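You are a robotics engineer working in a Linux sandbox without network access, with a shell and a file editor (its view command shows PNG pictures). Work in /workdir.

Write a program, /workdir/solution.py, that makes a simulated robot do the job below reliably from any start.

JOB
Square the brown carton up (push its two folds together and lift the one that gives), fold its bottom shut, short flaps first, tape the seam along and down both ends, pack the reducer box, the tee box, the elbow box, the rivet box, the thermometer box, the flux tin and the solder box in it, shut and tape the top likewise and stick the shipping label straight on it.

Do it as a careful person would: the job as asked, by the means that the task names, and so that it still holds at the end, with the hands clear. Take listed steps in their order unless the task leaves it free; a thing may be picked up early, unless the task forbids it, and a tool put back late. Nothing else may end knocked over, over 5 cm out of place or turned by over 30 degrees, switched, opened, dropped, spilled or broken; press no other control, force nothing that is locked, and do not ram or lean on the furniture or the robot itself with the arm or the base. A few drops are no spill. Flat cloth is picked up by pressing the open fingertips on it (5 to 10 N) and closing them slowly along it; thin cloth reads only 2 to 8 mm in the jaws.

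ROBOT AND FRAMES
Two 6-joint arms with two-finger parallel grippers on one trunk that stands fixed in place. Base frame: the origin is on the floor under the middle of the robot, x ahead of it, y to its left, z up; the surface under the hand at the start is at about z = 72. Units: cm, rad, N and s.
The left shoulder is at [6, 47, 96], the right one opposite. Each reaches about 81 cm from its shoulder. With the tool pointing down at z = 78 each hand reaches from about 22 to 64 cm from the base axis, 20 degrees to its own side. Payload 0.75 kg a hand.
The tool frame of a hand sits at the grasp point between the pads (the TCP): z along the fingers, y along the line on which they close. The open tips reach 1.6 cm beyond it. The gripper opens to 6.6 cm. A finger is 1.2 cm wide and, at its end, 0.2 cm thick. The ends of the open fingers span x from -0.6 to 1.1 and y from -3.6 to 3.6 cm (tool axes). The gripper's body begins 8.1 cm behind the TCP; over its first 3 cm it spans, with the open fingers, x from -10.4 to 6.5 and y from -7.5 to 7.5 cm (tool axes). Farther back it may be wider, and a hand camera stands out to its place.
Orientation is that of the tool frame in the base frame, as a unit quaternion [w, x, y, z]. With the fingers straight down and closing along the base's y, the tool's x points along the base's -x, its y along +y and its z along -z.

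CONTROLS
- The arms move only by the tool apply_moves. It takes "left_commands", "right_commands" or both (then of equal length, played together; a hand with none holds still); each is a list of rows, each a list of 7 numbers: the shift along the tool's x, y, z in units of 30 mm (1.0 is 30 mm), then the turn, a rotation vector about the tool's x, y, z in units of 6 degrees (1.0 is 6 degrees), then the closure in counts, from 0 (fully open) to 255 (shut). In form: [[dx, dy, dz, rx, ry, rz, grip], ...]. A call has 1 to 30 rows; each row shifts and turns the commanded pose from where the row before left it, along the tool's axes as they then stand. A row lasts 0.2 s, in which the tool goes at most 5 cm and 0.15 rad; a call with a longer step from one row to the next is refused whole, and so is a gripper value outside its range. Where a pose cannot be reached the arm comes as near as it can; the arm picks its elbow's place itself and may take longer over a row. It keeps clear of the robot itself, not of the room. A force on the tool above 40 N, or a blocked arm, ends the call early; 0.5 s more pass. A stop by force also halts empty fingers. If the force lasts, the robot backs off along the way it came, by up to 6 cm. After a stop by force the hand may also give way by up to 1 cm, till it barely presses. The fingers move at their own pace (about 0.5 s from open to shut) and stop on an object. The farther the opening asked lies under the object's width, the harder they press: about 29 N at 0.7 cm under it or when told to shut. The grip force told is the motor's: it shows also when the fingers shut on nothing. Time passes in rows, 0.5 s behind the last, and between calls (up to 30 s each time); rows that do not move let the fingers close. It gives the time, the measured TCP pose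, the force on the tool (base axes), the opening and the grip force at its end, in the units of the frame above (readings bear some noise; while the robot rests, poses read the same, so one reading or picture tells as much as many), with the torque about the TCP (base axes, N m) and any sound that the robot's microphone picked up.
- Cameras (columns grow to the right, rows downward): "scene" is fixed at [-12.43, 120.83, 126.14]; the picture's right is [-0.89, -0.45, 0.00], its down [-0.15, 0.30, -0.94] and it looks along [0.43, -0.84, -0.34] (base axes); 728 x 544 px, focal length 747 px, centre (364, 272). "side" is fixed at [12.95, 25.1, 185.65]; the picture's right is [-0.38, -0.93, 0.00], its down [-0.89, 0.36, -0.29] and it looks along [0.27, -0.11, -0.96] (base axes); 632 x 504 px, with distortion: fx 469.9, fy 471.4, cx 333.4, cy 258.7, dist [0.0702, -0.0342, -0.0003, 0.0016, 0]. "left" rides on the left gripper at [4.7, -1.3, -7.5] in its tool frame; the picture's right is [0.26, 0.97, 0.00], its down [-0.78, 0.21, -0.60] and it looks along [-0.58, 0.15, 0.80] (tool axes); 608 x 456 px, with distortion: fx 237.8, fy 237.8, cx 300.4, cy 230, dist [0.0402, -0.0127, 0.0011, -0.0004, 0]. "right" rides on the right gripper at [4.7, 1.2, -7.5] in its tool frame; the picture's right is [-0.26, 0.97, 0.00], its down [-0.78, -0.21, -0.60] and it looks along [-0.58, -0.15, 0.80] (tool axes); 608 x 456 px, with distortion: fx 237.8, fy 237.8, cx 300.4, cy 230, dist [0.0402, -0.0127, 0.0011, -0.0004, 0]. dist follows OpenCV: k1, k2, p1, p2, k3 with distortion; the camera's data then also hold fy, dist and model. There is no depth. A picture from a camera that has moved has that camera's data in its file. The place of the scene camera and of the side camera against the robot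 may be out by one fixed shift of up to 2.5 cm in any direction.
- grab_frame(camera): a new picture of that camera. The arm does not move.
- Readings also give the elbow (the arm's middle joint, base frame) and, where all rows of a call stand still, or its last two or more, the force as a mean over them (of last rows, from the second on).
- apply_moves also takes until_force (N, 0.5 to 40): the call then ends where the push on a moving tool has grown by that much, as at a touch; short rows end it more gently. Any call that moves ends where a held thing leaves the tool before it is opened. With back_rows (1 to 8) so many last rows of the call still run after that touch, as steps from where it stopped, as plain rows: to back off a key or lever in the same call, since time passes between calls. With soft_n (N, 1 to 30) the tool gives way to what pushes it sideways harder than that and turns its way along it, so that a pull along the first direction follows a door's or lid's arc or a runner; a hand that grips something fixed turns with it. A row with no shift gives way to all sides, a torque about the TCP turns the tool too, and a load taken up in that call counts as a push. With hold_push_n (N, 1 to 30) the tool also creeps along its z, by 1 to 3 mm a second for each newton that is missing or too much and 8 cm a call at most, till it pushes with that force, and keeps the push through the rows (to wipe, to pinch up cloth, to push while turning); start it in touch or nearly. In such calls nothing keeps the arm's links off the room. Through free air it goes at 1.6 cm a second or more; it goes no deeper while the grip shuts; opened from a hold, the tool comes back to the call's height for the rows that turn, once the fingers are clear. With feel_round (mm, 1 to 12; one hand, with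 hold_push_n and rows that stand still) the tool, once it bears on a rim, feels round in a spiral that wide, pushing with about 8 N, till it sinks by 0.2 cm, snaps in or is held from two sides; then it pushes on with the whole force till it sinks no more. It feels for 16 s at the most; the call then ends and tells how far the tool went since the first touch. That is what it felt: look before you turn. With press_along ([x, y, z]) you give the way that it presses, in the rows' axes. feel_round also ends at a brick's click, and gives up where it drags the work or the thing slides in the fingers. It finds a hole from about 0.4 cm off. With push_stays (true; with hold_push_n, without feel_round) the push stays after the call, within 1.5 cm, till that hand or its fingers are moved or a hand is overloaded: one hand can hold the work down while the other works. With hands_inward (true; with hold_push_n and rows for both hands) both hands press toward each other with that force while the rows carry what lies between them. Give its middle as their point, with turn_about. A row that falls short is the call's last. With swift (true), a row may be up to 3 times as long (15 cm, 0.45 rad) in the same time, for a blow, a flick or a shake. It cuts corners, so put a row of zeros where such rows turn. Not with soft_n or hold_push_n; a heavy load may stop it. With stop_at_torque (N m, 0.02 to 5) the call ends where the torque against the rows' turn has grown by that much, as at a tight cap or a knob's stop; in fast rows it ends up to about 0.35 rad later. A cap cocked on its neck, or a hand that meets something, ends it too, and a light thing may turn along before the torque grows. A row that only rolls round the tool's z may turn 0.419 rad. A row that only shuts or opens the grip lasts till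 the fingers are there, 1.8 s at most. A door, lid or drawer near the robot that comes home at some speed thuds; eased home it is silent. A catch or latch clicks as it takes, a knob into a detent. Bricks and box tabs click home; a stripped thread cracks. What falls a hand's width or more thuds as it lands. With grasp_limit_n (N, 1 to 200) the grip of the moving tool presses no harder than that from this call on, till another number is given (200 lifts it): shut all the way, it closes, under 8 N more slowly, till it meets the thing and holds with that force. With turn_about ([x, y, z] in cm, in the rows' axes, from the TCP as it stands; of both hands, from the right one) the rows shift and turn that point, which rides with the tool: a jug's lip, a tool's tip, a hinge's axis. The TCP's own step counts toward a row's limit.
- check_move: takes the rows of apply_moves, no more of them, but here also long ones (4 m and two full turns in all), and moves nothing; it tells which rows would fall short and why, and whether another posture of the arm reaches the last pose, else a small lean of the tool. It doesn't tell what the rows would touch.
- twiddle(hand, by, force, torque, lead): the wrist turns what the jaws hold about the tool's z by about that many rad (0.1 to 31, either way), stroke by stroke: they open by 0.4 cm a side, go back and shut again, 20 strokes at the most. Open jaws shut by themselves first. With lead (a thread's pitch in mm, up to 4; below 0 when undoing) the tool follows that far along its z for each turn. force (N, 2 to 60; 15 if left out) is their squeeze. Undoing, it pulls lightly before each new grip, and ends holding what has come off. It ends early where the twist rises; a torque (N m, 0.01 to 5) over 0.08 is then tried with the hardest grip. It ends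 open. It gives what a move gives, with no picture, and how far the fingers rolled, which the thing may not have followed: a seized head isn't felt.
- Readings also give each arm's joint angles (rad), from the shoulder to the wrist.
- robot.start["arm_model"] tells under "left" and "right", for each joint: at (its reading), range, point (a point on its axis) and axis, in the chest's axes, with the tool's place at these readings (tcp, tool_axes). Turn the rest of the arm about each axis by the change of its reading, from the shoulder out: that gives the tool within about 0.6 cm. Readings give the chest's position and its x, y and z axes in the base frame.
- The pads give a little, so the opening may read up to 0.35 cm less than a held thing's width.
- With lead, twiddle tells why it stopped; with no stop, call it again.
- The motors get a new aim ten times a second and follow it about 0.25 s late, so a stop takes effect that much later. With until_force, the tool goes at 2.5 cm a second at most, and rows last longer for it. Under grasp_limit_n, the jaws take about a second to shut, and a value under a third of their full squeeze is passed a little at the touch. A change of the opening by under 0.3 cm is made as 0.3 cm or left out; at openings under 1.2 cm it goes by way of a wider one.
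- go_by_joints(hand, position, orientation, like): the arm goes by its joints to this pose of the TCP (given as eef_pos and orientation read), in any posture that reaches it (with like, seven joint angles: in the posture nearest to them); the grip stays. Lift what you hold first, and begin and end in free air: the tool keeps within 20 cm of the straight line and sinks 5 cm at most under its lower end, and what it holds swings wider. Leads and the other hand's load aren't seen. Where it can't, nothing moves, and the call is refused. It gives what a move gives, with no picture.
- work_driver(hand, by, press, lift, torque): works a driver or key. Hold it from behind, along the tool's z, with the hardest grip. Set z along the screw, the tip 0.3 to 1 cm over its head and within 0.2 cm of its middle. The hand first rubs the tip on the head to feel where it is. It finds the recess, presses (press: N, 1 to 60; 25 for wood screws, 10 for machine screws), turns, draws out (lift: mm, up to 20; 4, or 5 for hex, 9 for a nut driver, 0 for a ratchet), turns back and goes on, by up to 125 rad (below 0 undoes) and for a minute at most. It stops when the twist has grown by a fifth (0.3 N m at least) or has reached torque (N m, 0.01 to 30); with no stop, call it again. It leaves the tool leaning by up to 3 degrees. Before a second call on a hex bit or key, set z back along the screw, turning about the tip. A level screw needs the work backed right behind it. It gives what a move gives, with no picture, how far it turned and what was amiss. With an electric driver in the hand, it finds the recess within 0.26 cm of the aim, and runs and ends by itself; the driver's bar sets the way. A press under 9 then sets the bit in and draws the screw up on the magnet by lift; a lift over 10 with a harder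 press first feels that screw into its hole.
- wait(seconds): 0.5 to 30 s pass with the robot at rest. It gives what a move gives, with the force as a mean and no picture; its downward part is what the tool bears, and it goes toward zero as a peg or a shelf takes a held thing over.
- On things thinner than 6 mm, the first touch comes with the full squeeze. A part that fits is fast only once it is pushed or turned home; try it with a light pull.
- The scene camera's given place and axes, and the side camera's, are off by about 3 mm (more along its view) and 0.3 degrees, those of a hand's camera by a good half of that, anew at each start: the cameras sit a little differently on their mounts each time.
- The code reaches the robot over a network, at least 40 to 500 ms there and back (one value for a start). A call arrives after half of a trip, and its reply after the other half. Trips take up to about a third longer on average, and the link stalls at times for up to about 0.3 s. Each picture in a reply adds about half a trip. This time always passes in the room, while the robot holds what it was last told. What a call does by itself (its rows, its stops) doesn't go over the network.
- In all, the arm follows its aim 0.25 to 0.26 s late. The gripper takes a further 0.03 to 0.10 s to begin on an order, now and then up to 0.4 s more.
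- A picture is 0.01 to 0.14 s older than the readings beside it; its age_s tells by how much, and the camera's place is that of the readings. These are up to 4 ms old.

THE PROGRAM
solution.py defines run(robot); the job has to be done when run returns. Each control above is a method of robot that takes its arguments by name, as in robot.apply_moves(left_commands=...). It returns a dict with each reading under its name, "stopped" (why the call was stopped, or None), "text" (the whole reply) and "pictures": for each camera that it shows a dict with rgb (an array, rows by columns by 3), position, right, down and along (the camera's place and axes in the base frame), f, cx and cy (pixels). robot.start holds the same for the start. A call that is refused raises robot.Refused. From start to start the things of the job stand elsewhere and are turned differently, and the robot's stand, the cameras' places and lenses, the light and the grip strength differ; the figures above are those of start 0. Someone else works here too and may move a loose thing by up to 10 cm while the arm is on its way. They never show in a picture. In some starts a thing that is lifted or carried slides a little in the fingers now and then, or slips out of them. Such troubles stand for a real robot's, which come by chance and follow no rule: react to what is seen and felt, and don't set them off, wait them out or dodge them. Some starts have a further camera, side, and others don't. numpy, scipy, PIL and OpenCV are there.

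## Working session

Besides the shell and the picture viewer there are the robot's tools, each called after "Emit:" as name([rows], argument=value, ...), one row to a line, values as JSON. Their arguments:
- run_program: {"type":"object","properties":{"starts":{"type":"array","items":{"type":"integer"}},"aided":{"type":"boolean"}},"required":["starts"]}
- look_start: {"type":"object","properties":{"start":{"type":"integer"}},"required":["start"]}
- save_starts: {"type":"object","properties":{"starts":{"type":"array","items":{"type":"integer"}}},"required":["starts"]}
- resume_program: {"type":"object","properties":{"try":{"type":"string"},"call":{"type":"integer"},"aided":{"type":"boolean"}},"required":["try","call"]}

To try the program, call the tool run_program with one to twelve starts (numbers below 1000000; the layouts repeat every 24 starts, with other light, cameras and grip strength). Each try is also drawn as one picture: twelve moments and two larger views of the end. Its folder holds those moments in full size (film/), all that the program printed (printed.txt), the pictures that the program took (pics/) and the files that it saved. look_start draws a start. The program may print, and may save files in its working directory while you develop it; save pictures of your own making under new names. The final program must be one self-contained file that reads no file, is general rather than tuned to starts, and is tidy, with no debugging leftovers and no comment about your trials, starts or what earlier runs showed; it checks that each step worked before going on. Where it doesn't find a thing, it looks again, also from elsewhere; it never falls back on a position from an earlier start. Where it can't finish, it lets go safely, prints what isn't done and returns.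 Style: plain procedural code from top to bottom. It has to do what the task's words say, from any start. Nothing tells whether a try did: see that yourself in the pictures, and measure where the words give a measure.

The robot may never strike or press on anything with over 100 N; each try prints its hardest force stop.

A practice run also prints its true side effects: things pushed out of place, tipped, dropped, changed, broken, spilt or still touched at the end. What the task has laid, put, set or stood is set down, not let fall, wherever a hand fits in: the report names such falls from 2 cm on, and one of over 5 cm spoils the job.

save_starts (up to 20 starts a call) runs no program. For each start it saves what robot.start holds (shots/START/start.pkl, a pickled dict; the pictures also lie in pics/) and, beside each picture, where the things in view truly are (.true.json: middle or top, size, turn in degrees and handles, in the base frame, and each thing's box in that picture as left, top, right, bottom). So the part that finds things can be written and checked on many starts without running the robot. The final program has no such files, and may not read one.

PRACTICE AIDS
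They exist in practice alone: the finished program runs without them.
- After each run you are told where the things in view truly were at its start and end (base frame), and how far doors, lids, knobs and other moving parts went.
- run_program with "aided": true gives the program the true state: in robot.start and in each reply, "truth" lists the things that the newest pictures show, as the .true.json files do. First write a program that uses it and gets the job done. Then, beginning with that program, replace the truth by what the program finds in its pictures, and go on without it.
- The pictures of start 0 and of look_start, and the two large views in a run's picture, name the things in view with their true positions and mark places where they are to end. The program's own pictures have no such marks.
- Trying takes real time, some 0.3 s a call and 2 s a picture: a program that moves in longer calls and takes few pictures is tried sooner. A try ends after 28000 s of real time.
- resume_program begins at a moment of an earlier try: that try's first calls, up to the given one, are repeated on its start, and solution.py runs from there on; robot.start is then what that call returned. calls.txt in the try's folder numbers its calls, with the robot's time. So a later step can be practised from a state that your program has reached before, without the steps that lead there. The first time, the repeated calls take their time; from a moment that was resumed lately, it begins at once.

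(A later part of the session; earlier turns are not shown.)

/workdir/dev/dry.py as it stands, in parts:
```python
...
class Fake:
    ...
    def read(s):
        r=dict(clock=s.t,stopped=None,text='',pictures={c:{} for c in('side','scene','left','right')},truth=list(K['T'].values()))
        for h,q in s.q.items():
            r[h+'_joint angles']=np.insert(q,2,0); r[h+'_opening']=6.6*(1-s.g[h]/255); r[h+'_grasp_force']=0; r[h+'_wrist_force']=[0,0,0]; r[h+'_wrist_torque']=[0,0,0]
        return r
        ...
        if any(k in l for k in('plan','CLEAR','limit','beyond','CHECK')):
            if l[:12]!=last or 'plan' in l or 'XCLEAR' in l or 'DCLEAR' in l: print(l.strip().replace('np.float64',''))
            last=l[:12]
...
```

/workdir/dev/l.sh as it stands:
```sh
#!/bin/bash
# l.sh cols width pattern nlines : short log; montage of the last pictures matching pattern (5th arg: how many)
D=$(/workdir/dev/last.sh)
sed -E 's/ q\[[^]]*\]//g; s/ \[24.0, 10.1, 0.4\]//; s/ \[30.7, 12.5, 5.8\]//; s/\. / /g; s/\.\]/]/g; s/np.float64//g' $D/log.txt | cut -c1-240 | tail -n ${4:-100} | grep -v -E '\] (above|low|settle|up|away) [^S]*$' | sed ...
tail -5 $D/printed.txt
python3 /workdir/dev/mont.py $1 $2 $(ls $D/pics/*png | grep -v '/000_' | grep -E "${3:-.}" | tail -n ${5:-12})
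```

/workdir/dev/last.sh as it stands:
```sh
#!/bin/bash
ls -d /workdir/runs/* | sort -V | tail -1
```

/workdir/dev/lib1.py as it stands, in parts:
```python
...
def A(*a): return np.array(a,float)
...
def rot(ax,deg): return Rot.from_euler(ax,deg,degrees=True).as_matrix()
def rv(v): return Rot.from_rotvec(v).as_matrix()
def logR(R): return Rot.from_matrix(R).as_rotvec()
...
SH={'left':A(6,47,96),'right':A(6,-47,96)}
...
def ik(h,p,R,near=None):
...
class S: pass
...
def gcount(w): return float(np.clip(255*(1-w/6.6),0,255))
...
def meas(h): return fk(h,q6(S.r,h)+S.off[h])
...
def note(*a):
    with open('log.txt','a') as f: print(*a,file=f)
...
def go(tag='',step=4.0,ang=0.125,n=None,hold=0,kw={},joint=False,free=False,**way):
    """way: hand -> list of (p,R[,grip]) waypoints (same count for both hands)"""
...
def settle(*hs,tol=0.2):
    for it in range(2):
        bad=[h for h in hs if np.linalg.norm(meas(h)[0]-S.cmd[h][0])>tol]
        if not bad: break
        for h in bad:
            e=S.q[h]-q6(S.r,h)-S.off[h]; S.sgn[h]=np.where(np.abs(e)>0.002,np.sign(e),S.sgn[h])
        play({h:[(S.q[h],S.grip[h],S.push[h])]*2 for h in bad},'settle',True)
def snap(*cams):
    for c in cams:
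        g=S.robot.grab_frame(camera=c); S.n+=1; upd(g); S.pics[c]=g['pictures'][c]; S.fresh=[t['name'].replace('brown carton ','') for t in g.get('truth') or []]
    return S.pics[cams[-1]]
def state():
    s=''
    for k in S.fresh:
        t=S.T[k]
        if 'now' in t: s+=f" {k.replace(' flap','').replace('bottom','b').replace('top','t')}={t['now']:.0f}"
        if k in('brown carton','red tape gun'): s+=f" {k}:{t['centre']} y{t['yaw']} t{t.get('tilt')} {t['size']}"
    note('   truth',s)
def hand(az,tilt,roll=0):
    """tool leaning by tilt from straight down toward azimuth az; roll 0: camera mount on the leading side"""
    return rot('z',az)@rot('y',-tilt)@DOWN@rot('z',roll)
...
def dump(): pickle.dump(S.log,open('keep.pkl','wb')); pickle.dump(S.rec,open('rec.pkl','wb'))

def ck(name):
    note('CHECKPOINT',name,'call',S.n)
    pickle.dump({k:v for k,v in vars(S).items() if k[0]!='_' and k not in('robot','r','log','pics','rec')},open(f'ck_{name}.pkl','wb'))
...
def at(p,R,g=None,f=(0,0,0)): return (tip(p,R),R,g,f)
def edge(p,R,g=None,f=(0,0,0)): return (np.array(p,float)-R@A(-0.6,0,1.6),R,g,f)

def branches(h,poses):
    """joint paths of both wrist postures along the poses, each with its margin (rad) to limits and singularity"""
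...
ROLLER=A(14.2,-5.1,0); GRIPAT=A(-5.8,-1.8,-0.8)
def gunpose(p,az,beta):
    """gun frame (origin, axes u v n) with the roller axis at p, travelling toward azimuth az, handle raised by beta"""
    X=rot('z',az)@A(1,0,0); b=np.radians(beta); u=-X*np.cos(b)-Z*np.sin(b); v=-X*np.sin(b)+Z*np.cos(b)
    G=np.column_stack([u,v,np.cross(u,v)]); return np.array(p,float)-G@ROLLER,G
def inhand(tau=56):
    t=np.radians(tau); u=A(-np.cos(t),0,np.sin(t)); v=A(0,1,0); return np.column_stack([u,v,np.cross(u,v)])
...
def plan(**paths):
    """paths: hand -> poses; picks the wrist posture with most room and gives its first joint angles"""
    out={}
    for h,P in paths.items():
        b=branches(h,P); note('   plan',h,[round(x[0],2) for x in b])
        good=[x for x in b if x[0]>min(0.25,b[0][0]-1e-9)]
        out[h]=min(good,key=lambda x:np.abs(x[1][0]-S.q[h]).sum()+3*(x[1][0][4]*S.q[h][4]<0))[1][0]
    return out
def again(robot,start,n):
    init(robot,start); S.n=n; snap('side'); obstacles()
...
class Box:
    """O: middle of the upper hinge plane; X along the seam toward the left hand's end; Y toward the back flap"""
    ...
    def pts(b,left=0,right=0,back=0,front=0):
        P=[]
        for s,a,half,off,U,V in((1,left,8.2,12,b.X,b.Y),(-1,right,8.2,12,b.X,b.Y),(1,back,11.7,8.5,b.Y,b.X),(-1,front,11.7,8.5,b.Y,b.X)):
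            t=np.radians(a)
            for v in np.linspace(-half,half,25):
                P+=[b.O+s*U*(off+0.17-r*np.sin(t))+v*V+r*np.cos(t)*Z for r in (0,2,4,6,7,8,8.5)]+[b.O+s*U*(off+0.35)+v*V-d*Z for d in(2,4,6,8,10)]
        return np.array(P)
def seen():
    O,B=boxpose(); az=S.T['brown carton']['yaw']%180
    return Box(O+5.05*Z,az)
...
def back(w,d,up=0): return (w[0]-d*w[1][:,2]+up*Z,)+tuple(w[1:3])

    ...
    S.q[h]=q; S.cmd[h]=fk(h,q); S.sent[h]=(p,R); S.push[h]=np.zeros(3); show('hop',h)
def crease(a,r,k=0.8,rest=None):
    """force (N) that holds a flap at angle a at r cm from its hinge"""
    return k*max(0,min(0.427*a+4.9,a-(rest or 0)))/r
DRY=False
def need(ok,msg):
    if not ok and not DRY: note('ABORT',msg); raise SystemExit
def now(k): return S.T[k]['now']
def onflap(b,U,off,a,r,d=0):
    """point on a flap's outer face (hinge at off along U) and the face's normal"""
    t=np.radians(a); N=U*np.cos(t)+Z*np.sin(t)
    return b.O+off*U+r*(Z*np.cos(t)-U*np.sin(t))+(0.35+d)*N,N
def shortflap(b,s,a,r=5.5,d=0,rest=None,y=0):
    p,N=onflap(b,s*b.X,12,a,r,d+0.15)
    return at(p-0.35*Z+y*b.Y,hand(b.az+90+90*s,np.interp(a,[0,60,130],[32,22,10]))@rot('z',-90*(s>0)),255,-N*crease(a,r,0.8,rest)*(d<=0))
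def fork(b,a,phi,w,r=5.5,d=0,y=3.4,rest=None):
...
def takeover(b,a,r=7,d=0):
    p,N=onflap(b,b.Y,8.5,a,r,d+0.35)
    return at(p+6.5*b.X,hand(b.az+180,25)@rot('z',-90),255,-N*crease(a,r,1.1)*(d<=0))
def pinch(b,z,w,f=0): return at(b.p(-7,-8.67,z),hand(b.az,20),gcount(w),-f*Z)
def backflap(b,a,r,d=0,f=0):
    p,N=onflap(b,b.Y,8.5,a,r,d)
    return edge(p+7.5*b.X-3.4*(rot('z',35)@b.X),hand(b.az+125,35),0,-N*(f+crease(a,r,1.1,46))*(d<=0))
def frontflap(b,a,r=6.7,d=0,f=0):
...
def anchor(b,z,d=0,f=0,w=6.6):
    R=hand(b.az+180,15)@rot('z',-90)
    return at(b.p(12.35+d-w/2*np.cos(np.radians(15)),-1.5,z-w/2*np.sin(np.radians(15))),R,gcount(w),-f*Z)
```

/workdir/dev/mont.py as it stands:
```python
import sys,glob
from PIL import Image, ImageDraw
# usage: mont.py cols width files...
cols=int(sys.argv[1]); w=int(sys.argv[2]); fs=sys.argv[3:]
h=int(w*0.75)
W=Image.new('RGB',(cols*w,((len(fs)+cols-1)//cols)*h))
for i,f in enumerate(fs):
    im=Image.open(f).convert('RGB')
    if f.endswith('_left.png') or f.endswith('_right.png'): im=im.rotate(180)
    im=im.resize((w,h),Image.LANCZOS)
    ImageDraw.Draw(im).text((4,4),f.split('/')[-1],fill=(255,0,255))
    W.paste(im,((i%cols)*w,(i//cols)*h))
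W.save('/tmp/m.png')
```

Emit:
resume_program(try="025_start8", call=87, aided=true)

```text
start 8: the program ran to its end; ended at 194 s after 23 calls; force stops 0; side effects: carton back is still touched; carton left bottom is still touched; carton right bottom is still touched; carton back bottom is still touched; picture: runs/037_start8/film.png
truly, at the start (base frame, cm): brown carton middle [45.4, 2.7, 72.2], turned -90.0 degrees; reducer box middle [32.1, 45.3, 75.2], turned 9.0 degrees; brown carton inside top [41.0, 2.7, 80.8], turned -90.0 degrees; tee box middle [42.4, 46.7, 74.8], turned 4.0 degrees; elbow box middle [33.1, 37.6, 74.6], turned 8.0 degrees; rivet box middle [43.5, 39.0, 74.5], turned 11.0 degrees; thermometer box middle [34.2, 29.9, 74.7], turned 5.0 degrees; flux tin middle [44.5, 31.2, 74.6], turned 7.0 degrees; solder box middle [35.2, 22.1, 75.0], turned 10.0 degrees; shipping label middle [54.9, -49.4, 80.7], turned -80.0 degrees; brown carton front bottom flap middle [36.1, 2.7, 72.2], turned to 0.0 degrees (shut 90.0, open 0.0); brown carton left bottom flap middle [36.4, 6.2, 72.9], turned to 0.0 degrees (shut 90.0, open 0.0); brown carton back bottom flap middle [36.1, -14.3, 73.2], turned to 0.0 degrees (shut 90.0, open 0.0); brown carton left wall middle [45.4, 6.2, 72.9], turned to 2.0 degrees (shut 90.0, open 0.0); order board middle [38.8, 34.4, 72.6], turned 7.0 degrees; brown carton back wall middle [45.5, -14.3, 73.2], turned to 178.0 degrees (shut 90.0, open 0.0)
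truly, at the end (base frame, cm): brown carton middle [28.3, -3.3, 85.6], turned -96.0 degrees; reducer box middle [32.1, 45.3, 75.2], turned 9.0 degrees; brown carton inside top [37.0, -4.2, 90.1], turned -96.0 degrees; tee box middle [42.4, 46.7, 74.8], turned 4.0 degrees; elbow box middle [33.1, 37.6, 74.6], turned 8.0 degrees; rivet box middle [43.5, 39.0, 74.5], turned 11.0 degrees; thermometer box middle [34.2, 29.9, 74.7], turned 5.0 degrees; flux tin middle [44.5, 31.2, 74.6], turned 7.0 degrees; solder box middle [35.1, 22.6, 75.0], turned 16.0 degrees; shipping label middle [54.9, -49.4, 80.7], turned -80.0 degrees; brown carton left bottom flap middle [37.7, 3.5, 89.9], turned to 96.0 degrees (shut 90.0, open 0.0); brown carton left wall middle [38.2, 7.8, 85.6], turned to 89.1 degrees (shut 90.0, open 0.0); brown carton back bottom flap middle [43.5, -5.2, 94.5], turned to 28.7 degrees (shut 90.0, open 0.0); brown carton right bottom flap middle [36.2, -12.2, 90.2], turned to 91.1 degrees (shut 90.0, open 0.0); brown carton back wall middle [45.6, -5.4, 85.6], turned to 90.9 degrees (shut 90.0, open 0.0); brown carton right wall middle [35.7, -16.5, 85.6], turned to 89.1 degrees (shut 90.0, open 0.0)
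truly, parts that move: brown carton front bottom flap turns from 90 (shut) to 0 (open) degrees: 0 at the start, -1.4 to 0 on the way, -1.4 at the end; brown carton left bottom flap turns from 90 (shut) to 0 (open) degrees: 0 at the start, 0 to 96.1 on the way, 96 at the end; brown carton back bottom flap turns from 90 (shut) to 0 (open) degrees: 0 at the start, -1.2 to 28.7 on the way, 28.7 at the end; brown carton left wall turns from 90 (shut) to 0 (open) degrees: 2 at the start, 2 to 89.1 on the way, 89.1 at the end; brown carton back wall turns from 90 (shut) to 0 (open) degrees: 178 at the start, 90.9 to 178 on the way, 90.9 at the end; brown carton right wall turns from 90 (shut) to 0 (open) degrees: 86.9 at the start, 86.9 to 89.1 on the way, 89.1 at the end; brown carton right bottom flap turns from 90 (shut) to 0 (open) degrees: -0 at the start, -0 to 135.1 on the way, 91.1 at the end; brown carton left top flap turns from 90 (shut) to 0 (open) degrees: 0 at the start, 0 to 0 on the way, 0 at the end
```

```bash
cd /workdir; dev/l.sh 4 400 'side|scene' 100 8
```

```text
[39.32 -3.97 90.65] 92.0
   plan left [(0.64), (0.01)]
   plan right [(0.63), (-1.59)]
[90 161] hop l p[37.6 5.8 99.6] d[0.1 0.3 -0.8] a1 F[-5 5 -1] o3.0
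[91 166] hop r p[39.9 -21.8 100.2] d[-0 -0.2 -1.5] a2 F[2 1 -2] o3.0
[94 171] near l p[37.5 5.9 90.7] d[0 0.3 -0.4] a1 F[-4 6 2] o6.6
[95 173] far r p[39.7 -15.3 98.3] d[0 -0.4 -0 ] a1 F[-4 -7 0]
   truth  C:[30.5, -3.5, 85.7] y-89.0 t90 left b=96 right b=12 left wall=88 front b=-1 right wall=88
[97 176] far r p[40.1 -13.2 97.4] d[0.4 -0.6 -0 ] a1 F[-3 -7 2]
   truth  C:[30.5, -3.5, 85.6] y-88.0 t90 left b=96 right b=31 left wall=88 right wall=88 front b=-1 back b=-1
[99 178] far r p[39.9 -11.3 95.6] d[0.3 -0.2 0.1] a0 F[-2 -5 4]
   truth  C:[30.5, -3.5, 85.6] y-88.0 t90 left b=96 right b=54 left wall=88 right wall=88 back b=-1 front b=-1
[101 180] far r p[39.5 -12 88.9] d[-0.1 -0.5 -0.9] a1 F[-1 2 4]
   truth  C:[30.4, -3.9, 85.6] y-89.0 t90 right b=135 left b=96 right wall=88 left wall=88 front b=-1
[39.1  -4.05 90.65] 91.0
[103 184] over r p[47.5 -11 102.6] d[-0.1 -0.1 -0.2] a1 F[-7 -7 -3] o6.6
[105 188] press r p[47.1 -11 92.5] d[-0.1 -0.2 -0.1] a0 F[5 4 5] o6.6
   truth  C:[30.5, -3.9, 85.6] y-89.0 t90 left b=96 left wall=88 back b=-1 right b=94 right wall=88
[107 190] fork r p[46 -11.7 92.4] d[0.3 -0.9 -0.7] a2 F[6 4 0] o5.0
   truth  C:[29.7, -3.7, 85.6] y-92.0 t90 left b=96 left wall=88 back b=10 right b=101 right wall=88
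   BOXCLEAR fork right (0.3, 'body', 4)
[109 193] fork r p[44.6 -11.8 92.4] d[0.6 -0.9 -0 ] a2 F[5 2 4] o2.8
   truth  C:[28.3, -3.3, 85.6] y-96.0 t90 left b=96 left wall=89 back b=29 right b=91 right wall=89
CHECKPOINT first call 110
ABORT fork
```

View /tmp/m.png

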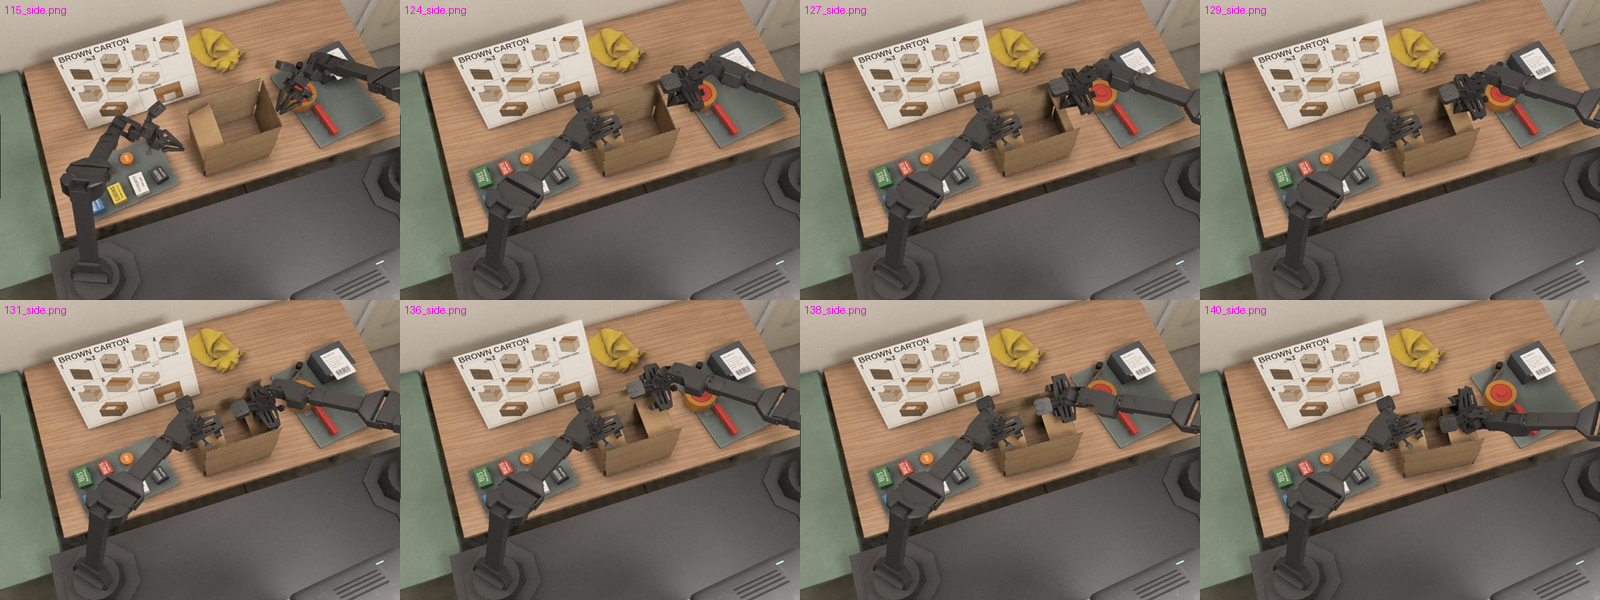

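```bash
cd /workdir
python3 - <<'E'
s=open('/workdir/dev/lib1.py').read()
i=s.index('def crease'); j=s.index('DRY=False')
s=s[:i]+'''def crease(a,r,m=27,rest=0):
    """force (N) that holds a flap at angle a at r cm from its hinge"""
    top=(rest+4.9)/0.573
    return m/r*np.clip((a-rest)/(top-rest),0,1)*np.interp(a,[90,120],[1,0.6])
'''+s[j:]
s=s.replace('crease(a,r,0.8,rest)','crease(a,r,27,rest)').replace('rest=None','rest=0').replace('crease(a,r,1.1,46)','crease(a,r,38,46)').replace('crease(a,r,1.1)','crease(a,r,38)')
s+='''
def hinge(b,a,r,w,y=0,f=0,lean=30,x=-7):
    T=rv(np.cross(b.Y,Z)*-np.radians(a))
    return at(b.p(x,8.5,0)+T@((0.17-y)*b.Y+r*Z),T@hand(b.az,lean),gcount(w),-f*Z)
def sideanchor(b,z,d=0,f=0,w=6.6,x=1):
    R=hand(b.az+90,15)@rot('z',-90)
    return at(b.p(x,8.85+d-w/2*np.cos(np.radians(15)),z-w/2*np.sin(np.radians(15))),R,gcount(w),-f*Z)
def frontflap(b,a,r=6.7,d=0,f=0,x=0):
    p,N=onflap(b,-b.Y,8.5,a,r,d)
    return edge(p+x*b.X,hand(b.az-90,np.interp(a,[0,90],[35,25])),255,-N*(f+crease(a,r,38))*(d<=0))
'''
s=s.replace("T=rv(np.cross(b.Y,Z)*-np.radians(a))","T=rv(np.cross(b.Y,Z)*np.radians(a))")
open('/workdir/dev/lib1.py','w').write(s)
E
cat > dev/e18.py <<'E'
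def run(robot):
    again(robot,8,102)
    b=seen(); b2=Box((41,3,b.O[2]),137); note(b.O,b.az); S.P=b.pts(90,90)
    if DRY: S.cmd['left']=anchor(b,-0.3)[:2]; S.q['left']=ik('left',*S.cmd['left']); S.cmd['right']=shortflap(b,-1,118)[:2]; S.q['right']=ik('right',*S.cmd['right'])
    S.grip['left']=0
    go('over',step=2.5,right=[shortflap(b,-1,85,5.5,rest=62),shortflap(b,-1,58,5.5,d=0.5),shortflap(b,-1,58,5.5,d=4),at(b.p(-9,3,10.5),hand(b.az,30),gcount(4)),hinge(b,0,10.5,4,0.5,x=-9)])
    go('low',step=2.5,free=True,right=hinge(b,0,4,4,0.5)); settle('right')
    go('press',step=1,right=hinge(b,0,-0.3,2.5,0.5,4)); snap('side'); state()
    go('pinch',n=3,hold=2,right=hinge(b,0,-0.3,0,f=4)); snap('side'); state()
    go('fold',step=0.5,ang=0.08,right=[hinge(b,a,-0.3,0,f=3) for a in(20,40,56)]); snap('side'); state()
    ck('first'); S.P=b.pts(90,90,50)
    need(now('back bottom flap')>38,'fork')
    go('over',step=2,free=True,left=[anchor(b,2,0.8),anchor(b,9,0.8),takeover(b,50,d=3),takeover(b,50,d=0.8)]); go('take',step=0.6,left=takeover(b,55)); snap('side'); state()
    w=hinge(b,54,1,1.6,0.4)
    go('open',n=2,hold=1,right=hinge(b,54,0.3,1.6,0.4)); go('out',step=1.5,right=[back(w,3),(w[0]-7*w[1][:,2]-4*b.X,),(w[0]-8*w[1][:,2]-7*b.X+5*Z,)]); snap('side'); state()
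    ck('taken'); S.P=b.pts(90,90,90)
    go('back',step=0.8,left=[takeover(b,a) for a in(65,78,93)]); snap('side'); state()
    need(now('back bottom flap')>75,'take')
    if not DRY: b=seen()
    mid=[Box(b.O+(b2.O-b.O)*s,b.az+(b2.az-b.az)*s) for s in np.linspace(0,1,5)]
    go('above',joint=True,free=True,right=pinch(b,11,4)); go('low',free=True,right=pinch(b,3,4)); go('pinch',n=3,hold=2,right=pinch(b,3,0))
    go('off',step=1.5,left=[takeover(b,70,d=0.2),takeover(b,50,d=0.2),takeover(b,40,d=3)]); S.P=b2.pts(85,85,46)
    q=plan(left=[sideanchor(b2,12,0.8),sideanchor(b2,0)])
    go('above',joint=q,free=True,left=sideanchor(b2,12,0.8)); snap('side'); state()
    go('yaw',step=1.5,ang=0.09,right=[pinch(m,3.2,0) for m in mid[1:]]); go('set',n=2,right=pinch(b2,3,0,3)); snap('side'); state()
    ck('yawed')
    b=b2 if DRY else seen(); S.P=b.pts(90,90,90)
    go('low',free=True,left=sideanchor(b,7.5,0.8))
    go('back',step=1,left=[sideanchor(b,5,0.8,2),sideanchor(b,0.2,0.5,8),sideanchor(b,0.1,0,8)]); snap('side'); state()
    need(now('back bottom flap')>75,'again')
    go('open',n=2,hold=1,right=pinch(b2,3,4)); go('up',right=pinch(b2,11,4))
    go('above',joint=True,free=True,right=back(frontflap(b,-10,d=1),4)); go('low',free=True,right=frontflap(b,-10,d=1)); S.P=b.pts(90,90,90,90)
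    go('front',step=1,right=[frontflap(b,a) for a in(0,20,40,60,75)]+[frontflap(b,92,f=3)]); snap('side'); state()
    ck('both')
    go('off',step=2,right=[frontflap(b,60,d=0.3),frontflap(b,40,d=2),back(frontflap(b,30,d=4),12)],left=[sideanchor(b,3,0.8),sideanchor(b,8,0.8),sideanchor(b,12,0.8)]); snap('side','scene'); state()
    ck('loose')
E
cat dev/lib1.py dev/e18.py > solution.py; python3 dev/dry.py 037_start8 first
```

```text
BOXCLEAR press right (-0.3, 'rail', 4)
BOXCLEAR pinch right (-0.3, 'rail', 0)
BOXCLEAR fold right (-1.0, 'rail', 13)
CHECKPOINT first call 113
BOXCLEAR open right (-0.9, 'rail', 0)
BOXCLEAR out right (-0.3, 'rail', 0)
CHECKPOINT taken call 119
plan left [-9]
time 33Traceback (most recent call last):
  File "/workdir/dev/dry.py", line 27, in <module>
    try: G['run'](f)
         ~~~~~~~~^^^
  File "<string>", line 367, in run
  File "<string>", line 260, in plan
  File "<string>", line 260, in <lambda>
TypeError: 'NoneType' object is not subscriptable
```

```bash
cd /workdir; sed -i 's/f=0,lean=30,x=-7/f=0,lean=15,x=-7/' dev/lib1.py; python3 - <<'E'
s=open('/workdir/dev/e18.py').read()
s=s.replace("at(b.p(-9,3,10.5),hand(b.az,30),gcount(4)),hinge(b,0,10.5,4,0.5,x=-9)","at(b.p(-7,3,10.5),hand(b.az,15),gcount(4)),hinge(b,0,10.5,4,0.5)")
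s=s.replace("hinge(b,0,-0.3,","hinge(b,0,-0.2,").replace("hinge(b,a,-0.3,","hinge(b,a,-0.2,")
s=s.replace("    go('fold'","    S.P=b.pts(90,90,90); go('fold'").replace("S.P=b.pts(90,90,50)","S.P=b.pts(90,90,54)")
s=s.replace("""    w=hinge(b,54,1,1.6,0.4)
    go('open',n=2,hold=1,right=hinge(b,54,0.3,1.6,0.4)); go('out',step=1.5,right=[back(w,3),(w[0]-7*w[1][:,2]-4*b.X,),(w[0]-8*w[1][:,2]-7*b.X+5*Z,)]); snap('side'); state()
""","""    go('open',n=2,hold=1,right=hinge(b,53,0.3,1.4)); w=hinge(b,53,4.5,1.4,x=-17)
    go('out',step=1.5,right=[hinge(b,53,3,1.4,x=-8),hinge(b,53,4.2,1.4,x=-11),w,(w[0]+8*Z-2*b.X,)]); snap('side'); state()
""")
s=s.replace("""    q=plan(left=[sideanchor(b2,12,0.8),sideanchor(b2,0)])
    go('above',joint=q,free=True,left=sideanchor(b2,12,0.8)); snap('side'); state()
""","""    go('away',left=(S.cmd['left'][0]+A(0,14,4),)); snap('side'); state()
""")
s=s.replace("    go('low',free=True,left=sideanchor(b,7.5,0.8))","    q=plan(left=[sideanchor(b,8.5,0.8),sideanchor(b,0)]); go('above',joint=q,free=True,left=sideanchor(b,8.5,0.8))")
s=s.replace(",sideanchor(b,12,0.8)])",",(sideanchor(b,8,0.8)[0]+A(-5,12,3),)])")
open('/workdir/dev/e18.py','w').write(s)
E
cat dev/lib1.py dev/e18.py > solution.py; python3 dev/dry.py 037_start8 first
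```

```text
BOXCLEAR press right (0.1, 'rail', 4)
BOXCLEAR pinch right (0.1, 'rail', 0)
BOXCLEAR fold right (-0.7, 'rail', 13)
CHECKPOINT first call 113
BOXCLEAR open right (-0.4, 'rail', 0)
BOXCLEAR out right (-0.1, 'rail', 4)
CHECKPOINT taken call 119
CHECKPOINT yawed call 130
plan left [(0.39), (-0.04)]
CHECKPOINT both call 139
CHECKPOINT loose call 142
time 58
```

```bash
cd /workdir; sed -i 's/in(20,40,56)/in(20,40,51)/; s/hinge(b,53,/hinge(b,50,/g; s/takeover(b,55)/takeover(b,53)/; s/takeover(b,50,d=3),takeover(b,50,d=0.8)/takeover(b,46,d=3),takeover(b,46,d=0.8)/' dev/e18.py; cat dev/lib1.py dev/e18.py > solution.py; python3 dev/dry.py 037_start8 first | head -4
```

```text
BOXCLEAR press right (0.1, 'rail', 4)
BOXCLEAR pinch right (0.1, 'rail', 0)
BOXCLEAR fold right (0.2, 'rail', 12)
CHECKPOINT first call 113
```

Emit:
resume_program(try="037_start8", call=102, aided=true)

```text
start 8: the program ran to its end; ended at 254 s after 40 calls; force stops 0; side effects: none; picture: runs/038_start8/film.png
truly, at the start (base frame, cm): brown carton middle [45.4, 2.7, 72.2], turned -90.0 degrees; reducer box middle [32.1, 45.3, 75.2], turned 9.0 degrees; brown carton inside top [41.0, 2.7, 80.8], turned -90.0 degrees; tee box middle [42.4, 46.7, 74.8], turned 4.0 degrees; elbow box middle [33.1, 37.6, 74.6], turned 8.0 degrees; rivet box middle [43.5, 39.0, 74.5], turned 11.0 degrees; thermometer box middle [34.2, 29.9, 74.7], turned 5.0 degrees; flux tin middle [44.5, 31.2, 74.6], turned 7.0 degrees; solder box middle [35.2, 22.1, 75.0], turned 10.0 degrees; shipping label middle [54.9, -49.4, 80.7], turned -80.0 degrees; brown carton front bottom flap middle [36.1, 2.7, 72.2], turned to 0.0 degrees (shut 90.0, open 0.0); brown carton left bottom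 flap middle [36.4, 6.2, 72.9], turned to 0.0 degrees (shut 90.0, open 0.0); brown carton back bottom flap middle [36.1, -14.3, 73.2], turned to 0.0 degrees (shut 90.0, open 0.0); brown carton left wall middle [45.4, 6.2, 72.9], turned to 2.0 degrees (shut 90.0, open 0.0); order board middle [38.8, 34.4, 72.6], turned 7.0 degrees; brown carton back wall middle [45.5, -14.3, 73.2], turned to 178.0 degrees (shut 90.0, open 0.0)
truly, at the end (base frame, cm): brown carton middle [34.5, -3.2, 85.6], turned -44.0 degrees; reducer box middle [32.1, 45.3, 75.2], turned 9.0 degrees; brown carton inside top [40.6, 3.0, 90.1], turned -44.0 degrees; tee box middle [42.4, 46.7, 74.8], turned 4.0 degrees; elbow box middle [33.1, 37.6, 74.6], turned 8.0 degrees; rivet box middle [43.5, 39.0, 74.5], turned 11.0 degrees; thermometer box middle [34.2, 29.9, 74.7], turned 5.0 degrees; flux tin middle [44.5, 31.2, 74.6], turned 7.0 degrees; solder box middle [35.1, 22.6, 75.0], turned 16.0 degrees; shipping label middle [54.9, -49.4, 80.7], turned -80.0 degrees; brown carton back bottom flap middle [44.7, 6.3, 93.3], turned to 53.4 degrees (shut 90.0, open 0.0); brown carton left bottom flap middle [35.1, 8.1, 90.4], turned to 88.8 degrees (shut 90.0, open 0.0); brown carton front bottom flap middle [36.8, -1.0, 93.6], turned to 47.3 degrees (shut 90.0, open 0.0); brown carton left wall middle [32.1, 11.3, 85.6], turned to 87.7 degrees (shut 90.0, open 0.0); brown carton back wall middle [47.1, 8.7, 85.6], turned to 92.3 degrees (shut 90.0, open 0.0); brown carton right bottom flap middle [46.6, -2.6, 90.3], turned to 89.8 degrees (shut 90.0, open 0.0)
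truly, parts that move: brown carton front bottom flap turns from 90 (shut) to 0 (open) degrees: 0 at the start, -1.4 to 90.3 on the way, 47.3 at the end; brown carton left bottom flap turns from 90 (shut) to 0 (open) degrees: 0 at the start, 0 to 96.2 on the way, 88.8 at the end; brown carton back bottom flap turns from 90 (shut) to 0 (open) degrees: 0 at the start, -4.7 to 90.3 on the way, 53.4 at the end; brown carton left wall turns from 90 (shut) to 0 (open) degrees: 2 at the start, 2 to 88.5 on the way, 87.7 at the end; brown carton back wall turns from 90 (shut) to 0 (open) degrees: 178 at the start, 91.5 to 178 on the way, 92.3 at the end; brown carton right wall turns from 90 (shut) to 0 (open) degrees: 86.9 at the start, 86.9 to 88.5 on the way, 87.7 at the end; brown carton right bottom flap turns from 90 (shut) to 0 (open) degrees: -0 at the start, -0 to 135.2 on the way, 89.8 at the end; brown carton left top flap turns from 90 (shut) to 0 (open) degrees: 0 at the start, 0 to 0 on the way, 0 at the end
```

```bash
cd /workdir; dev/l.sh 4 400 'side|scene' 100 8
```

```text
[39.1  -4.05 90.65] 91.0
[104 185] over r p[47.7 -12.2 102 ] d[0.3 -0.8 -0.7] a1 F[-9 -7 -3] o4.0
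   BOXCLEAR press right (0.1, 'rail', 4)
[108 191] press r p[47.4 -11.6 92.6] d[-0 -0.3 0.6] a0 F[-1 -1 14] o2.5
   truth  C:[30.5, -3.9, 85.6] y-89.0 t90 left b=96 left wall=88 right b=86 right wall=88
   BOXCLEAR pinch right (0.1, 'rail', 0)
[110 194] pinch r p[48 -11.7 92.5] d[0.1 -0.3 0.5] a0 F[-7 -5 7] o0.3
   truth  C:[30.1, -3.9, 85.6] y-89.0 t90 left b=96 left wall=88 back b=-5 right b=87 right wall=88
   BOXCLEAR fold right (0.2, 'rail', 12)
[112 198] fold r p[46.7 -11.8 91.7] d[-0.1 -0.4 0.1] a1 F[-2 -2 8] o0.3
   truth  C:[30.2, -4.0, 85.6] y-89.0 t90 left b=96 left wall=88 right b=89 back b=45 right wall=88
CHECKPOINT first call 113
[114 202] over l p[43.7 3.4 97.4] d[0.2 0.2 -0.6] a1 F[9 -9 2]
[115 203] take l p[42.6 3.4 96.8] d[0.3 0.2 -0 ] a0 F[11 -6 6]
   truth  C:[29.8, -4.0, 85.6] y-88.0 t90 right b=93 left b=86 back b=51 right wall=88 left wall=88
   BOXCLEAR open right (0.3, 'rail', 0)
[117 206] open r p[46.2 -11.6 91.7] d[-0.3 -0.2 -0.2] a1 F[2 4 -2] o1.3
   BOXCLEAR out right (0.3, 'rail', 4)
[118 210] out r p[43.2 -23.5 102.7] d[-0.2 -0.1 0 ] a0 F[1 1 -4] o1.4
   truth  C:[29.3, -4.5, 85.6] y-86.0 t90 left b=86 back b=51 left wall=88 front b=-1 right b=95
CHECKPOINT taken call 119
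[120 213] back l p[40.3 2.9 92.6] d[-0.2 -0.2 0.1] a1 F[1 -2 7]
   truth  C:[29.2, -4.4, 85.7] y-86.0 t90 left b=90 back b=90 left wall=88 front b=-1 right b=90
[124 219] pinch r p[29.9 -12.4 95.1] d[0.1 -0.1 -0.1] a0 F[0 -1 5] o0.2
[125 222] off l p[44.2 3.5 100.1] d[0 0 0.2] a0 F[-7 7 -2]
   truth  C:[29.1, -4.4, 85.6] y-86.0 t90 right b=89 right wall=88 back b=50 left b=86 front t=2
[128 227] yaw r p[40.6 -8.6 95.4] d[0 -0.1 0 ] a1 F[-6 -6 -1] o0.2
[129 229] set r p[40.7 -8.5 95.3] d[0.1 -0.1 0.2] a1 F[-1 -0 13] o0.2
   truth  C:[34.6, -3.1, 85.6] y-44.0 t90 front b=-1 right b=89 right wall=88 back b=50 left b=86
CHECKPOINT yawed call 130
   plan left [(0.37), (-0.03)]
[132 235] back l p[44.7 8.2 91.7] d[0.3 0.3 0.2] a1 F[1 1 14] o6.6
   truth  C:[34.6, -3.1, 85.6] y-44.0 t90 back b=90 front b=-1 left b=90 right b=90 right wall=88
[134 237] open r p[40.7 -8.8 94.5] d[0.1 -0.3 -0.6] a1 F[-3 -2 1] o4.0
[138 248] front r p[38.9 0.7 92.4] d[0.1 -0 0.4] a0 F[-4 -7 14]
   truth  C:[34.8, -3.0, 85.6] y-44.0 t90 front b=90 back b=90 left b=90 right b=90 left wall=88
CHECKPOINT both call 139
[140 253] off r p[29.5 -9.1 109.6] d[0.1 -0 -0.3] a1 F[1 1 -3] l p[40 20.5 102.1] d[-0 0.1 -0.3] a0 F[6 -4 3] o6.6
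   truth  C:[34.5, -3.2, 85.6] y-44.0 t90 back b=53 left b=89 front b=47 left wall=88 right b=90
CHECKPOINT loose call 142
```

View /tmp/m.png

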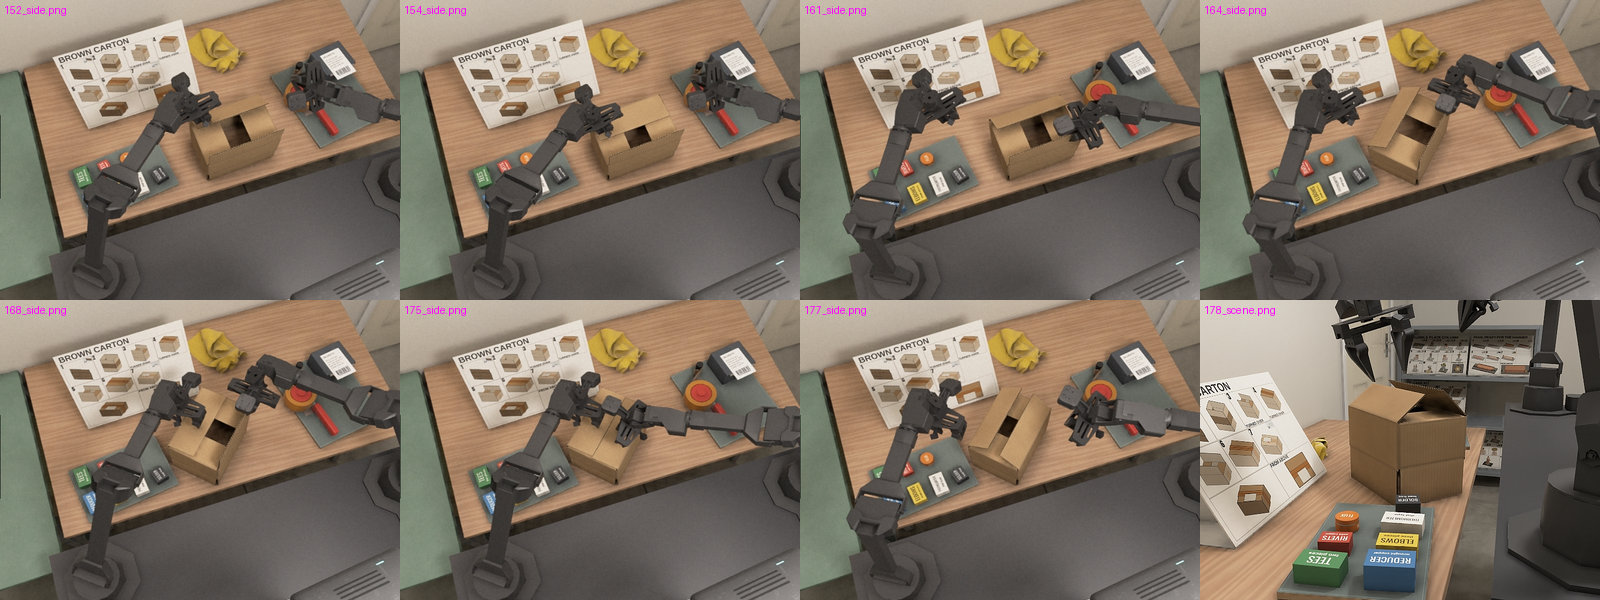

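```bash
cd /workdir
cat >> dev/lib1.py <<'E'
INH=inhand(0).T@rot('z',180)
def grip(o,G,g=255,f=(0,0,0)): return (o+G@GRIPAT,G@INH,g,f)
RIM=np.array([ROLLER+A(1.15*np.cos(t),1.15*np.sin(t),n) for t in np.linspace(0,2*np.pi,16) for n in(-2.9,2.7)])
def rollover(o0,G0,s,beta=40,turn=-15,up=0):
    yaw=np.degrees(np.arctan2(G0[1,0],G0[0,0])); G1=gunpose(Z,yaw+180+turn,beta)[1]
    G=G0@rv(s*logR(G0.T@G1)); c=ROLLER+A(0,0,-2.9); o=o0+G0@c-G@c
    o[2]=o0[2]-2.9-(RIM@G.T)[:,2].min()+up
    return o,G
def bothflaps(b,z,w,f=0,x=7.5,a=35,t=35): return edge(b.p(x,0,z),hand(b.az+90+a,t)if a else hand(b.az+180,t),gcount(w),-f*Z)
E
cat > /tmp/t.py <<'E'
exec(open('/workdir/dev/lib1.py').read())
import json,glob
S.off={h:np.zeros(6) for h in SH}; S.obst={}
L=[]
for n in range(24):
    T={}
    for f in glob.glob(f'/workdir/shots/{n}/pics/*.true.json'):
        J=json.load(open(f)); J=J if isinstance(J,list) else J.get('things',J)
        for t in J: T[t['name']]=t
    l=T['shipping label']; c=A(*(l.get('centre') or l['middle'])); by=l['yaw']+90
    o=c+rot('z',by)@A(-7.2,15.8,0); o[2]=76.1
    L.append((o,by,T.get('red tape gun',{}).get('yaw')))
pickle.dump(L,open('/workdir/dev/guns.pkl','wb'))
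print([(tuple(o[:2].round()),b,y) for o,b,y in L if y is not None][:3])
for beta,turn,s0 in((40,-15,.08),(40,-30,.08),(25,-30,.08),(55,-30,.08),(40,-45,.08),(40,-30,.14),(20,-45,.1)):
    out=[]
    for o,by,_ in L:
        G0=rot('z',by); P=[grip(*rollover(o,G0,s,beta,turn)) for s in np.linspace(s0,1,10)]
        P+=[grip(*gunpose(A(50,-5.5,86),137,85))]
        b=[x for x in branches('right',P) if x[1] is not None and x[1][0][4]<0]
        out.append(b[0][0] if b else -9)
    print(beta,turn,s0,np.sort(out)[[0,1,2,5,12,23]],out[8].round(2))
E
python3 /tmp/t.py 2>&1 | sed 's/np.float64//g'; python3 -c "
import pickle;K=pickle.load(open('/workdir/runs/038_start8/ck_loose.pkl','rb'));print(list(K['T']))"; cat dev/e8.py | head -12
```

```text
[]
40 -15 0.08 [0.02 0.04 0.05 0.07 0.11 0.16] 0.12
40 -30 0.08 [0.05 0.06 0.06 0.08 0.12 0.17] 0.14
25 -30 0.08 [0.04 0.05 0.05 0.08 0.11 0.18] 0.15
55 -30 0.08 [0.06 0.07 0.08 0.09 0.12 0.17] 0.13
40 -45 0.08 [0.04 0.05 0.05 0.08 0.12 0.18] 0.16
40 -30 0.14 [0.16 0.18 0.19 0.21 0.27 0.35] 0.3
20 -45 0.1 [0.06 0.06 0.07 0.1  0.16 0.22] 0.22
['brown carton', 'reducer box', 'inside', 'tee box', 'elbow box', 'rivet box', 'thermometer box', 'flux tin', 'solder box', 'shipping label', 'right bottom flap', 'left bottom flap', 'right wall', 'left wall', 'back wall', 'front bottom flap', 'back bottom flap', 'front top flap']
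def run(robot):
    resume(robot,'021_start8','over')
    az=140; X=rot('z',az)@A(1,0,0); P0=A(55,-15,73.3+1.15)
    path=[gunhand(P0+12*Z,az,60),gunhand(P0,az,60),gunhand(P0+14*X,az,60)]
    b=branches('right',path); note(b[0][0],b[0][1][0],b[1][0],b[1][1][0])
    p,R=S.cmd['right']
    go('up',right=(p+8*Z,),left=(A(44,10,80),))
    RL=hand(-80,30)
    go('turn',joint={'right':b[0][1][0]},right=path[0],left=at(A(45,8,78),RL,0))
    go('low',free=True,right=gunhand(P0+2*Z,az,60),left=at(A(45,8,73.2),RL,0,-8*Z)); snap('left'); gstate()
    ck('over')
    go('touch',step=0.5,right=gunhand(P0,az,60)+(None,-8*Z)); snap('left'); gstate()
```

```bash
cd /workdir; cat >> dev/lib1.py <<'E'
def rollover(o0,G0,s,beta=40,turn=-30,up=0):
    G=rot('z',turn*max(0,s-0.12)/0.88)@G0@rot('y',beta*max(0,s-0.12)/0.88)@rot('x',90*s); c=ROLLER+A(0,0,-2.9); o=o0+G0@c-G@c
    o[2]=o0[2]-2.9-(RIM@G.T)[:,2].min()+up
    return o,G
E
sed -i 's/for beta,turn,s0 in.*/for beta,turn,s0 in((40,-30,.08),(40,-30,.12),(25,-30,.12),(55,-30,.12),(40,-45,.12),(40,0,.12)):/' /tmp/t.py; python3 /tmp/t.py 2>&1 | sed 's/np.float64//g'; grep -h "gun" runs/02[01]_start8/log.txt | head -3 | cut -c1-220
```

```text
[]
40 -30 0.08 [0.04 0.05 0.06 0.08 0.11 0.17] 0.14
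40 -30 0.12 [0.12 0.14 0.15 0.17 0.22 0.3 ] 0.24
25 -30 0.12 [0.12 0.14 0.15 0.17 0.22 0.28] 0.24
55 -30 0.12 [0.12 0.14 0.15 0.16 0.22 0.3 ] 0.24
40 -45 0.12 [0.12 0.14 0.15 0.17 0.22 0.3 ] 0.24
40 0 0.12 [-0.23 -0.2  -0.07 -0.01  0.11  0.22] -0.07
   gun {'centre': [45.3, -34.9, 76.1], 'yaw': 9.0, 'tilt': 0, 'foot_top_z': [73.2, 79.0], 'handles': [[36.3, -38.1, 76.1]]} in hand [-6.   1.5 -0.6] [ 3.4 -0.1 -0.7] ['red tape gun', 'tape board']
   gun {'centre': [44.7, -35.1, 83.8], 'yaw': 11.0, 'tilt': 34, 'foot_top_z': [72.8, 94.7], 'handles': [[37.4, -38.2, 89.0]]} in hand [-5.7  1.4  3. ] [ 2.1 -0.2 -2.1] ['red tape gun']
   gun {'centre': [53.3, -14.3, 100.5], 'yaw': -4.0, 'tilt': 120, 'foot_top_z': [84.9, 116.1], 'handles': [[46.2, -12.5, 106.6]]} in hand [-5.9  1.7  2.9] [ 1.9 -0.  -2.3] ['red tape gun']
```

```bash
cd /workdir; cat > dev/e19.py <<'E'
def gunin():
    if DRY or 'red tape gun' not in S.fresh: return
    t=S.T['red tape gun']; p,R=meas('right'); c=R.T@(A(*t['centre'])-p); h=R.T@(A(*t['handles'][0])-p); note('   gun in hand',c.round(1),h.round(1),t['centre'],t['yaw'],t['tilt'])
def run(robot):
    again(robot,8,142)
    b=seen(); note(b.O,b.az); S.P=b.pts(90,90,50,50)
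    if DRY: b=Box((40.6,3,90.65),136)
    o0=A(45.3,-34.9,76.1); G0=rot('z',9)
    def first(o0,G0): p,R,_,_=grip(o0,G0); return (p,rot('z',0)@G0@rot('x',11)@INH,0)
    P=[back(first(o0,G0),10),first(o0,G0)]+[grip(*rollover(o0,G0,s)) for s in np.linspace(0.12,1,8)]
    q=[x for x in branches('right',P) if x[1][0][4]<0][0]; note('   plan',q[0])
    go('away',right=(S.cmd['right'][0]+A(5,-20,0),))
    go('above',joint={'right':q[1][0]},free=True,right=P[0]); snap('right'); state()
    if not DRY: t=S.T['red tape gun']; o0=A(*t['centre']); G0=rot('z',t['yaw'])
    go('low',free=True,right=back(first(o0,G0),4)); go('low',free=True,step=1.5,right=first(o0,G0)); settle('right'); snap('right'); state()
    go('shut',n=3,hold=3,right=(None,None,255)); snap('right'); gunin()
    W=lambda s,up=0: grip(*rollover(o0,G0,s,up=up),f=2.5*Z)
    go('roll',step=2,ang=0.1,right=[W(s) for s in np.linspace(0.15,0.5,4)]); snap('right'); gunin()
    go('roll',step=2,ang=0.1,right=[W(s) for s in np.linspace(0.6,0.85,3)]); snap('right'); gunin()
    go('lift',step=2,ang=0.1,right=[grip(*rollover(o0,G0,1,up=u),f=4*Z) for u in(3,10)]); snap('right','scene','side'); gunin()
    ck('gun')
    go('near',step=3,ang=0.1,right=grip(*gunpose(b.p(-19,0,-3),b.az,85),f=4*Z)); snap('right'); gunin()
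    def top(z,w,f=0): return at(b.p(7.5,0,z),hand(b.az+180,25),gcount(w),-f*Z)
    q=plan(left=[top(8,6.6),top(0,3)])
    go('above',joint=q,free=True,left=top(8,6.6)); go('close',step=1,left=[top(5.3,6.6),top(3,4.5,6),top(0.6,3.2,10),top(0.5,3.2,15)]); snap('left','scene','side'); state()
    ck('held')
E
cat dev/lib1.py dev/e19.py > solution.py; python3 dev/dry.py 038_start8 loose
```

```text
HOP right
plan 0.08789208423434802
CHECKPOINT gun call 160
plan left [(0.97), (0.09)]
CHECKPOINT held call 167
time 26
```

Emit:
resume_program(try="038_start8", call=142, aided=true)

```text
start 8: the program ran to its end; ended at 293 s after 27 calls; force stops 1, the hardest at 40 N; side effects: order gun is still touched; carton front bottom is still touched; carton back bottom is still touched; picture: runs/039_start8/film.png
truly, at the start (base frame, cm): brown carton middle [45.4, 2.7, 72.2], turned -90.0 degrees; reducer box middle [32.1, 45.3, 75.2], turned 9.0 degrees; brown carton inside top [41.0, 2.7, 80.8], turned -90.0 degrees; tee box middle [42.4, 46.7, 74.8], turned 4.0 degrees; elbow box middle [33.1, 37.6, 74.6], turned 8.0 degrees; rivet box middle [43.5, 39.0, 74.5], turned 11.0 degrees; thermometer box middle [34.2, 29.9, 74.7], turned 5.0 degrees; flux tin middle [44.5, 31.2, 74.6], turned 7.0 degrees; solder box middle [35.2, 22.1, 75.0], turned 10.0 degrees; shipping label middle [54.9, -49.4, 80.7], turned -80.0 degrees; brown carton front bottom flap middle [36.1, 2.7, 72.2], turned to 0.0 degrees (shut 90.0, open 0.0); brown carton left bottom flap middle [36.4, 6.2, 72.9], turned to 0.0 degrees (shut 90.0, open 0.0); brown carton back bottom flap middle [36.1, -14.3, 73.2], turned to 0.0 degrees (shut 90.0, open 0.0); brown carton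 left wall middle [45.4, 6.2, 72.9], turned to 2.0 degrees (shut 90.0, open 0.0); order board middle [38.8, 34.4, 72.6], turned 7.0 degrees; brown carton back wall middle [45.5, -14.3, 73.2], turned to 178.0 degrees (shut 90.0, open 0.0)
truly, at the end (base frame, cm): brown carton middle [35.3, -1.8, 85.6], turned -47.0 degrees; reducer box middle [32.1, 45.3, 75.2], turned 9.0 degrees; tee box middle [42.4, 46.7, 74.8], turned 4.0 degrees; elbow box middle [33.1, 37.6, 74.6], turned 8.0 degrees; rivet box middle [43.5, 39.0, 74.5], turned 11.0 degrees; thermometer box middle [34.2, 29.9, 74.7], turned 5.0 degrees; flux tin middle [44.5, 31.2, 74.6], turned 7.0 degrees; solder box middle [35.1, 22.6, 75.0], turned 16.0 degrees; shipping label middle [54.9, -49.4, 80.7], turned -81.0 degrees; brown carton left bottom flap middle [36.4, 9.6, 90.4], turned to 89.4 degrees (shut 90.0, open 0.0); brown carton front bottom flap middle [38.4, 1.1, 91.6], turned to 78.5 degrees (shut 90.0, open 0.0); red tape gun middle [57.3, -13.4, 101.7], turned 3.0 degrees; brown carton left wall middle [33.6, 12.9, 85.6], turned to 88.0 degrees (shut 90.0, open 0.0); brown carton back bottom flap middle [45.7, 7.1, 93.0], turned to 57.9 degrees (shut 90.0, open 0.0); brown carton back wall middle [48.4, 9.6, 85.6], turned to 91.9 degrees (shut 90.0, open 0.0); brown carton right bottom flap middle [47.3, -1.8, 90.4], turned to 89.0 degrees (shut 90.0, open 0.0)
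truly, parts that move: brown carton front bottom flap turns from 90 (shut) to 0 (open) degrees: 0 at the start, -1.4 to 90.3 on the way, 78.5 at the end; brown carton left bottom flap turns from 90 (shut) to 0 (open) degrees: 0 at the start, 0 to 96.2 on the way, 89.4 at the end; brown carton back bottom flap turns from 90 (shut) to 0 (open) degrees: 0 at the start, -4.7 to 90.3 on the way, 57.9 at the end; brown carton left wall turns from 90 (shut) to 0 (open) degrees: 2 at the start, 2 to 88.5 on the way, 88 at the end; brown carton back wall turns from 90 (shut) to 0 (open) degrees: 178 at the start, 91.5 to 178 on the way, 91.9 at the end; brown carton right bottom flap turns from 90 (shut) to 0 (open) degrees: 135.1 at the start, 86.1 to 135.2 on the way, 89 at the end; brown carton right wall turns from 90 (shut) to 0 (open) degrees: 87.7 at the start, 87.7 to 88.5 on the way, 87.7 at the end; brown carton left top flap turns from 90 (shut) to 0 (open) degrees: 0 at the start, 0 to 0 on the way, 0 at the end
```

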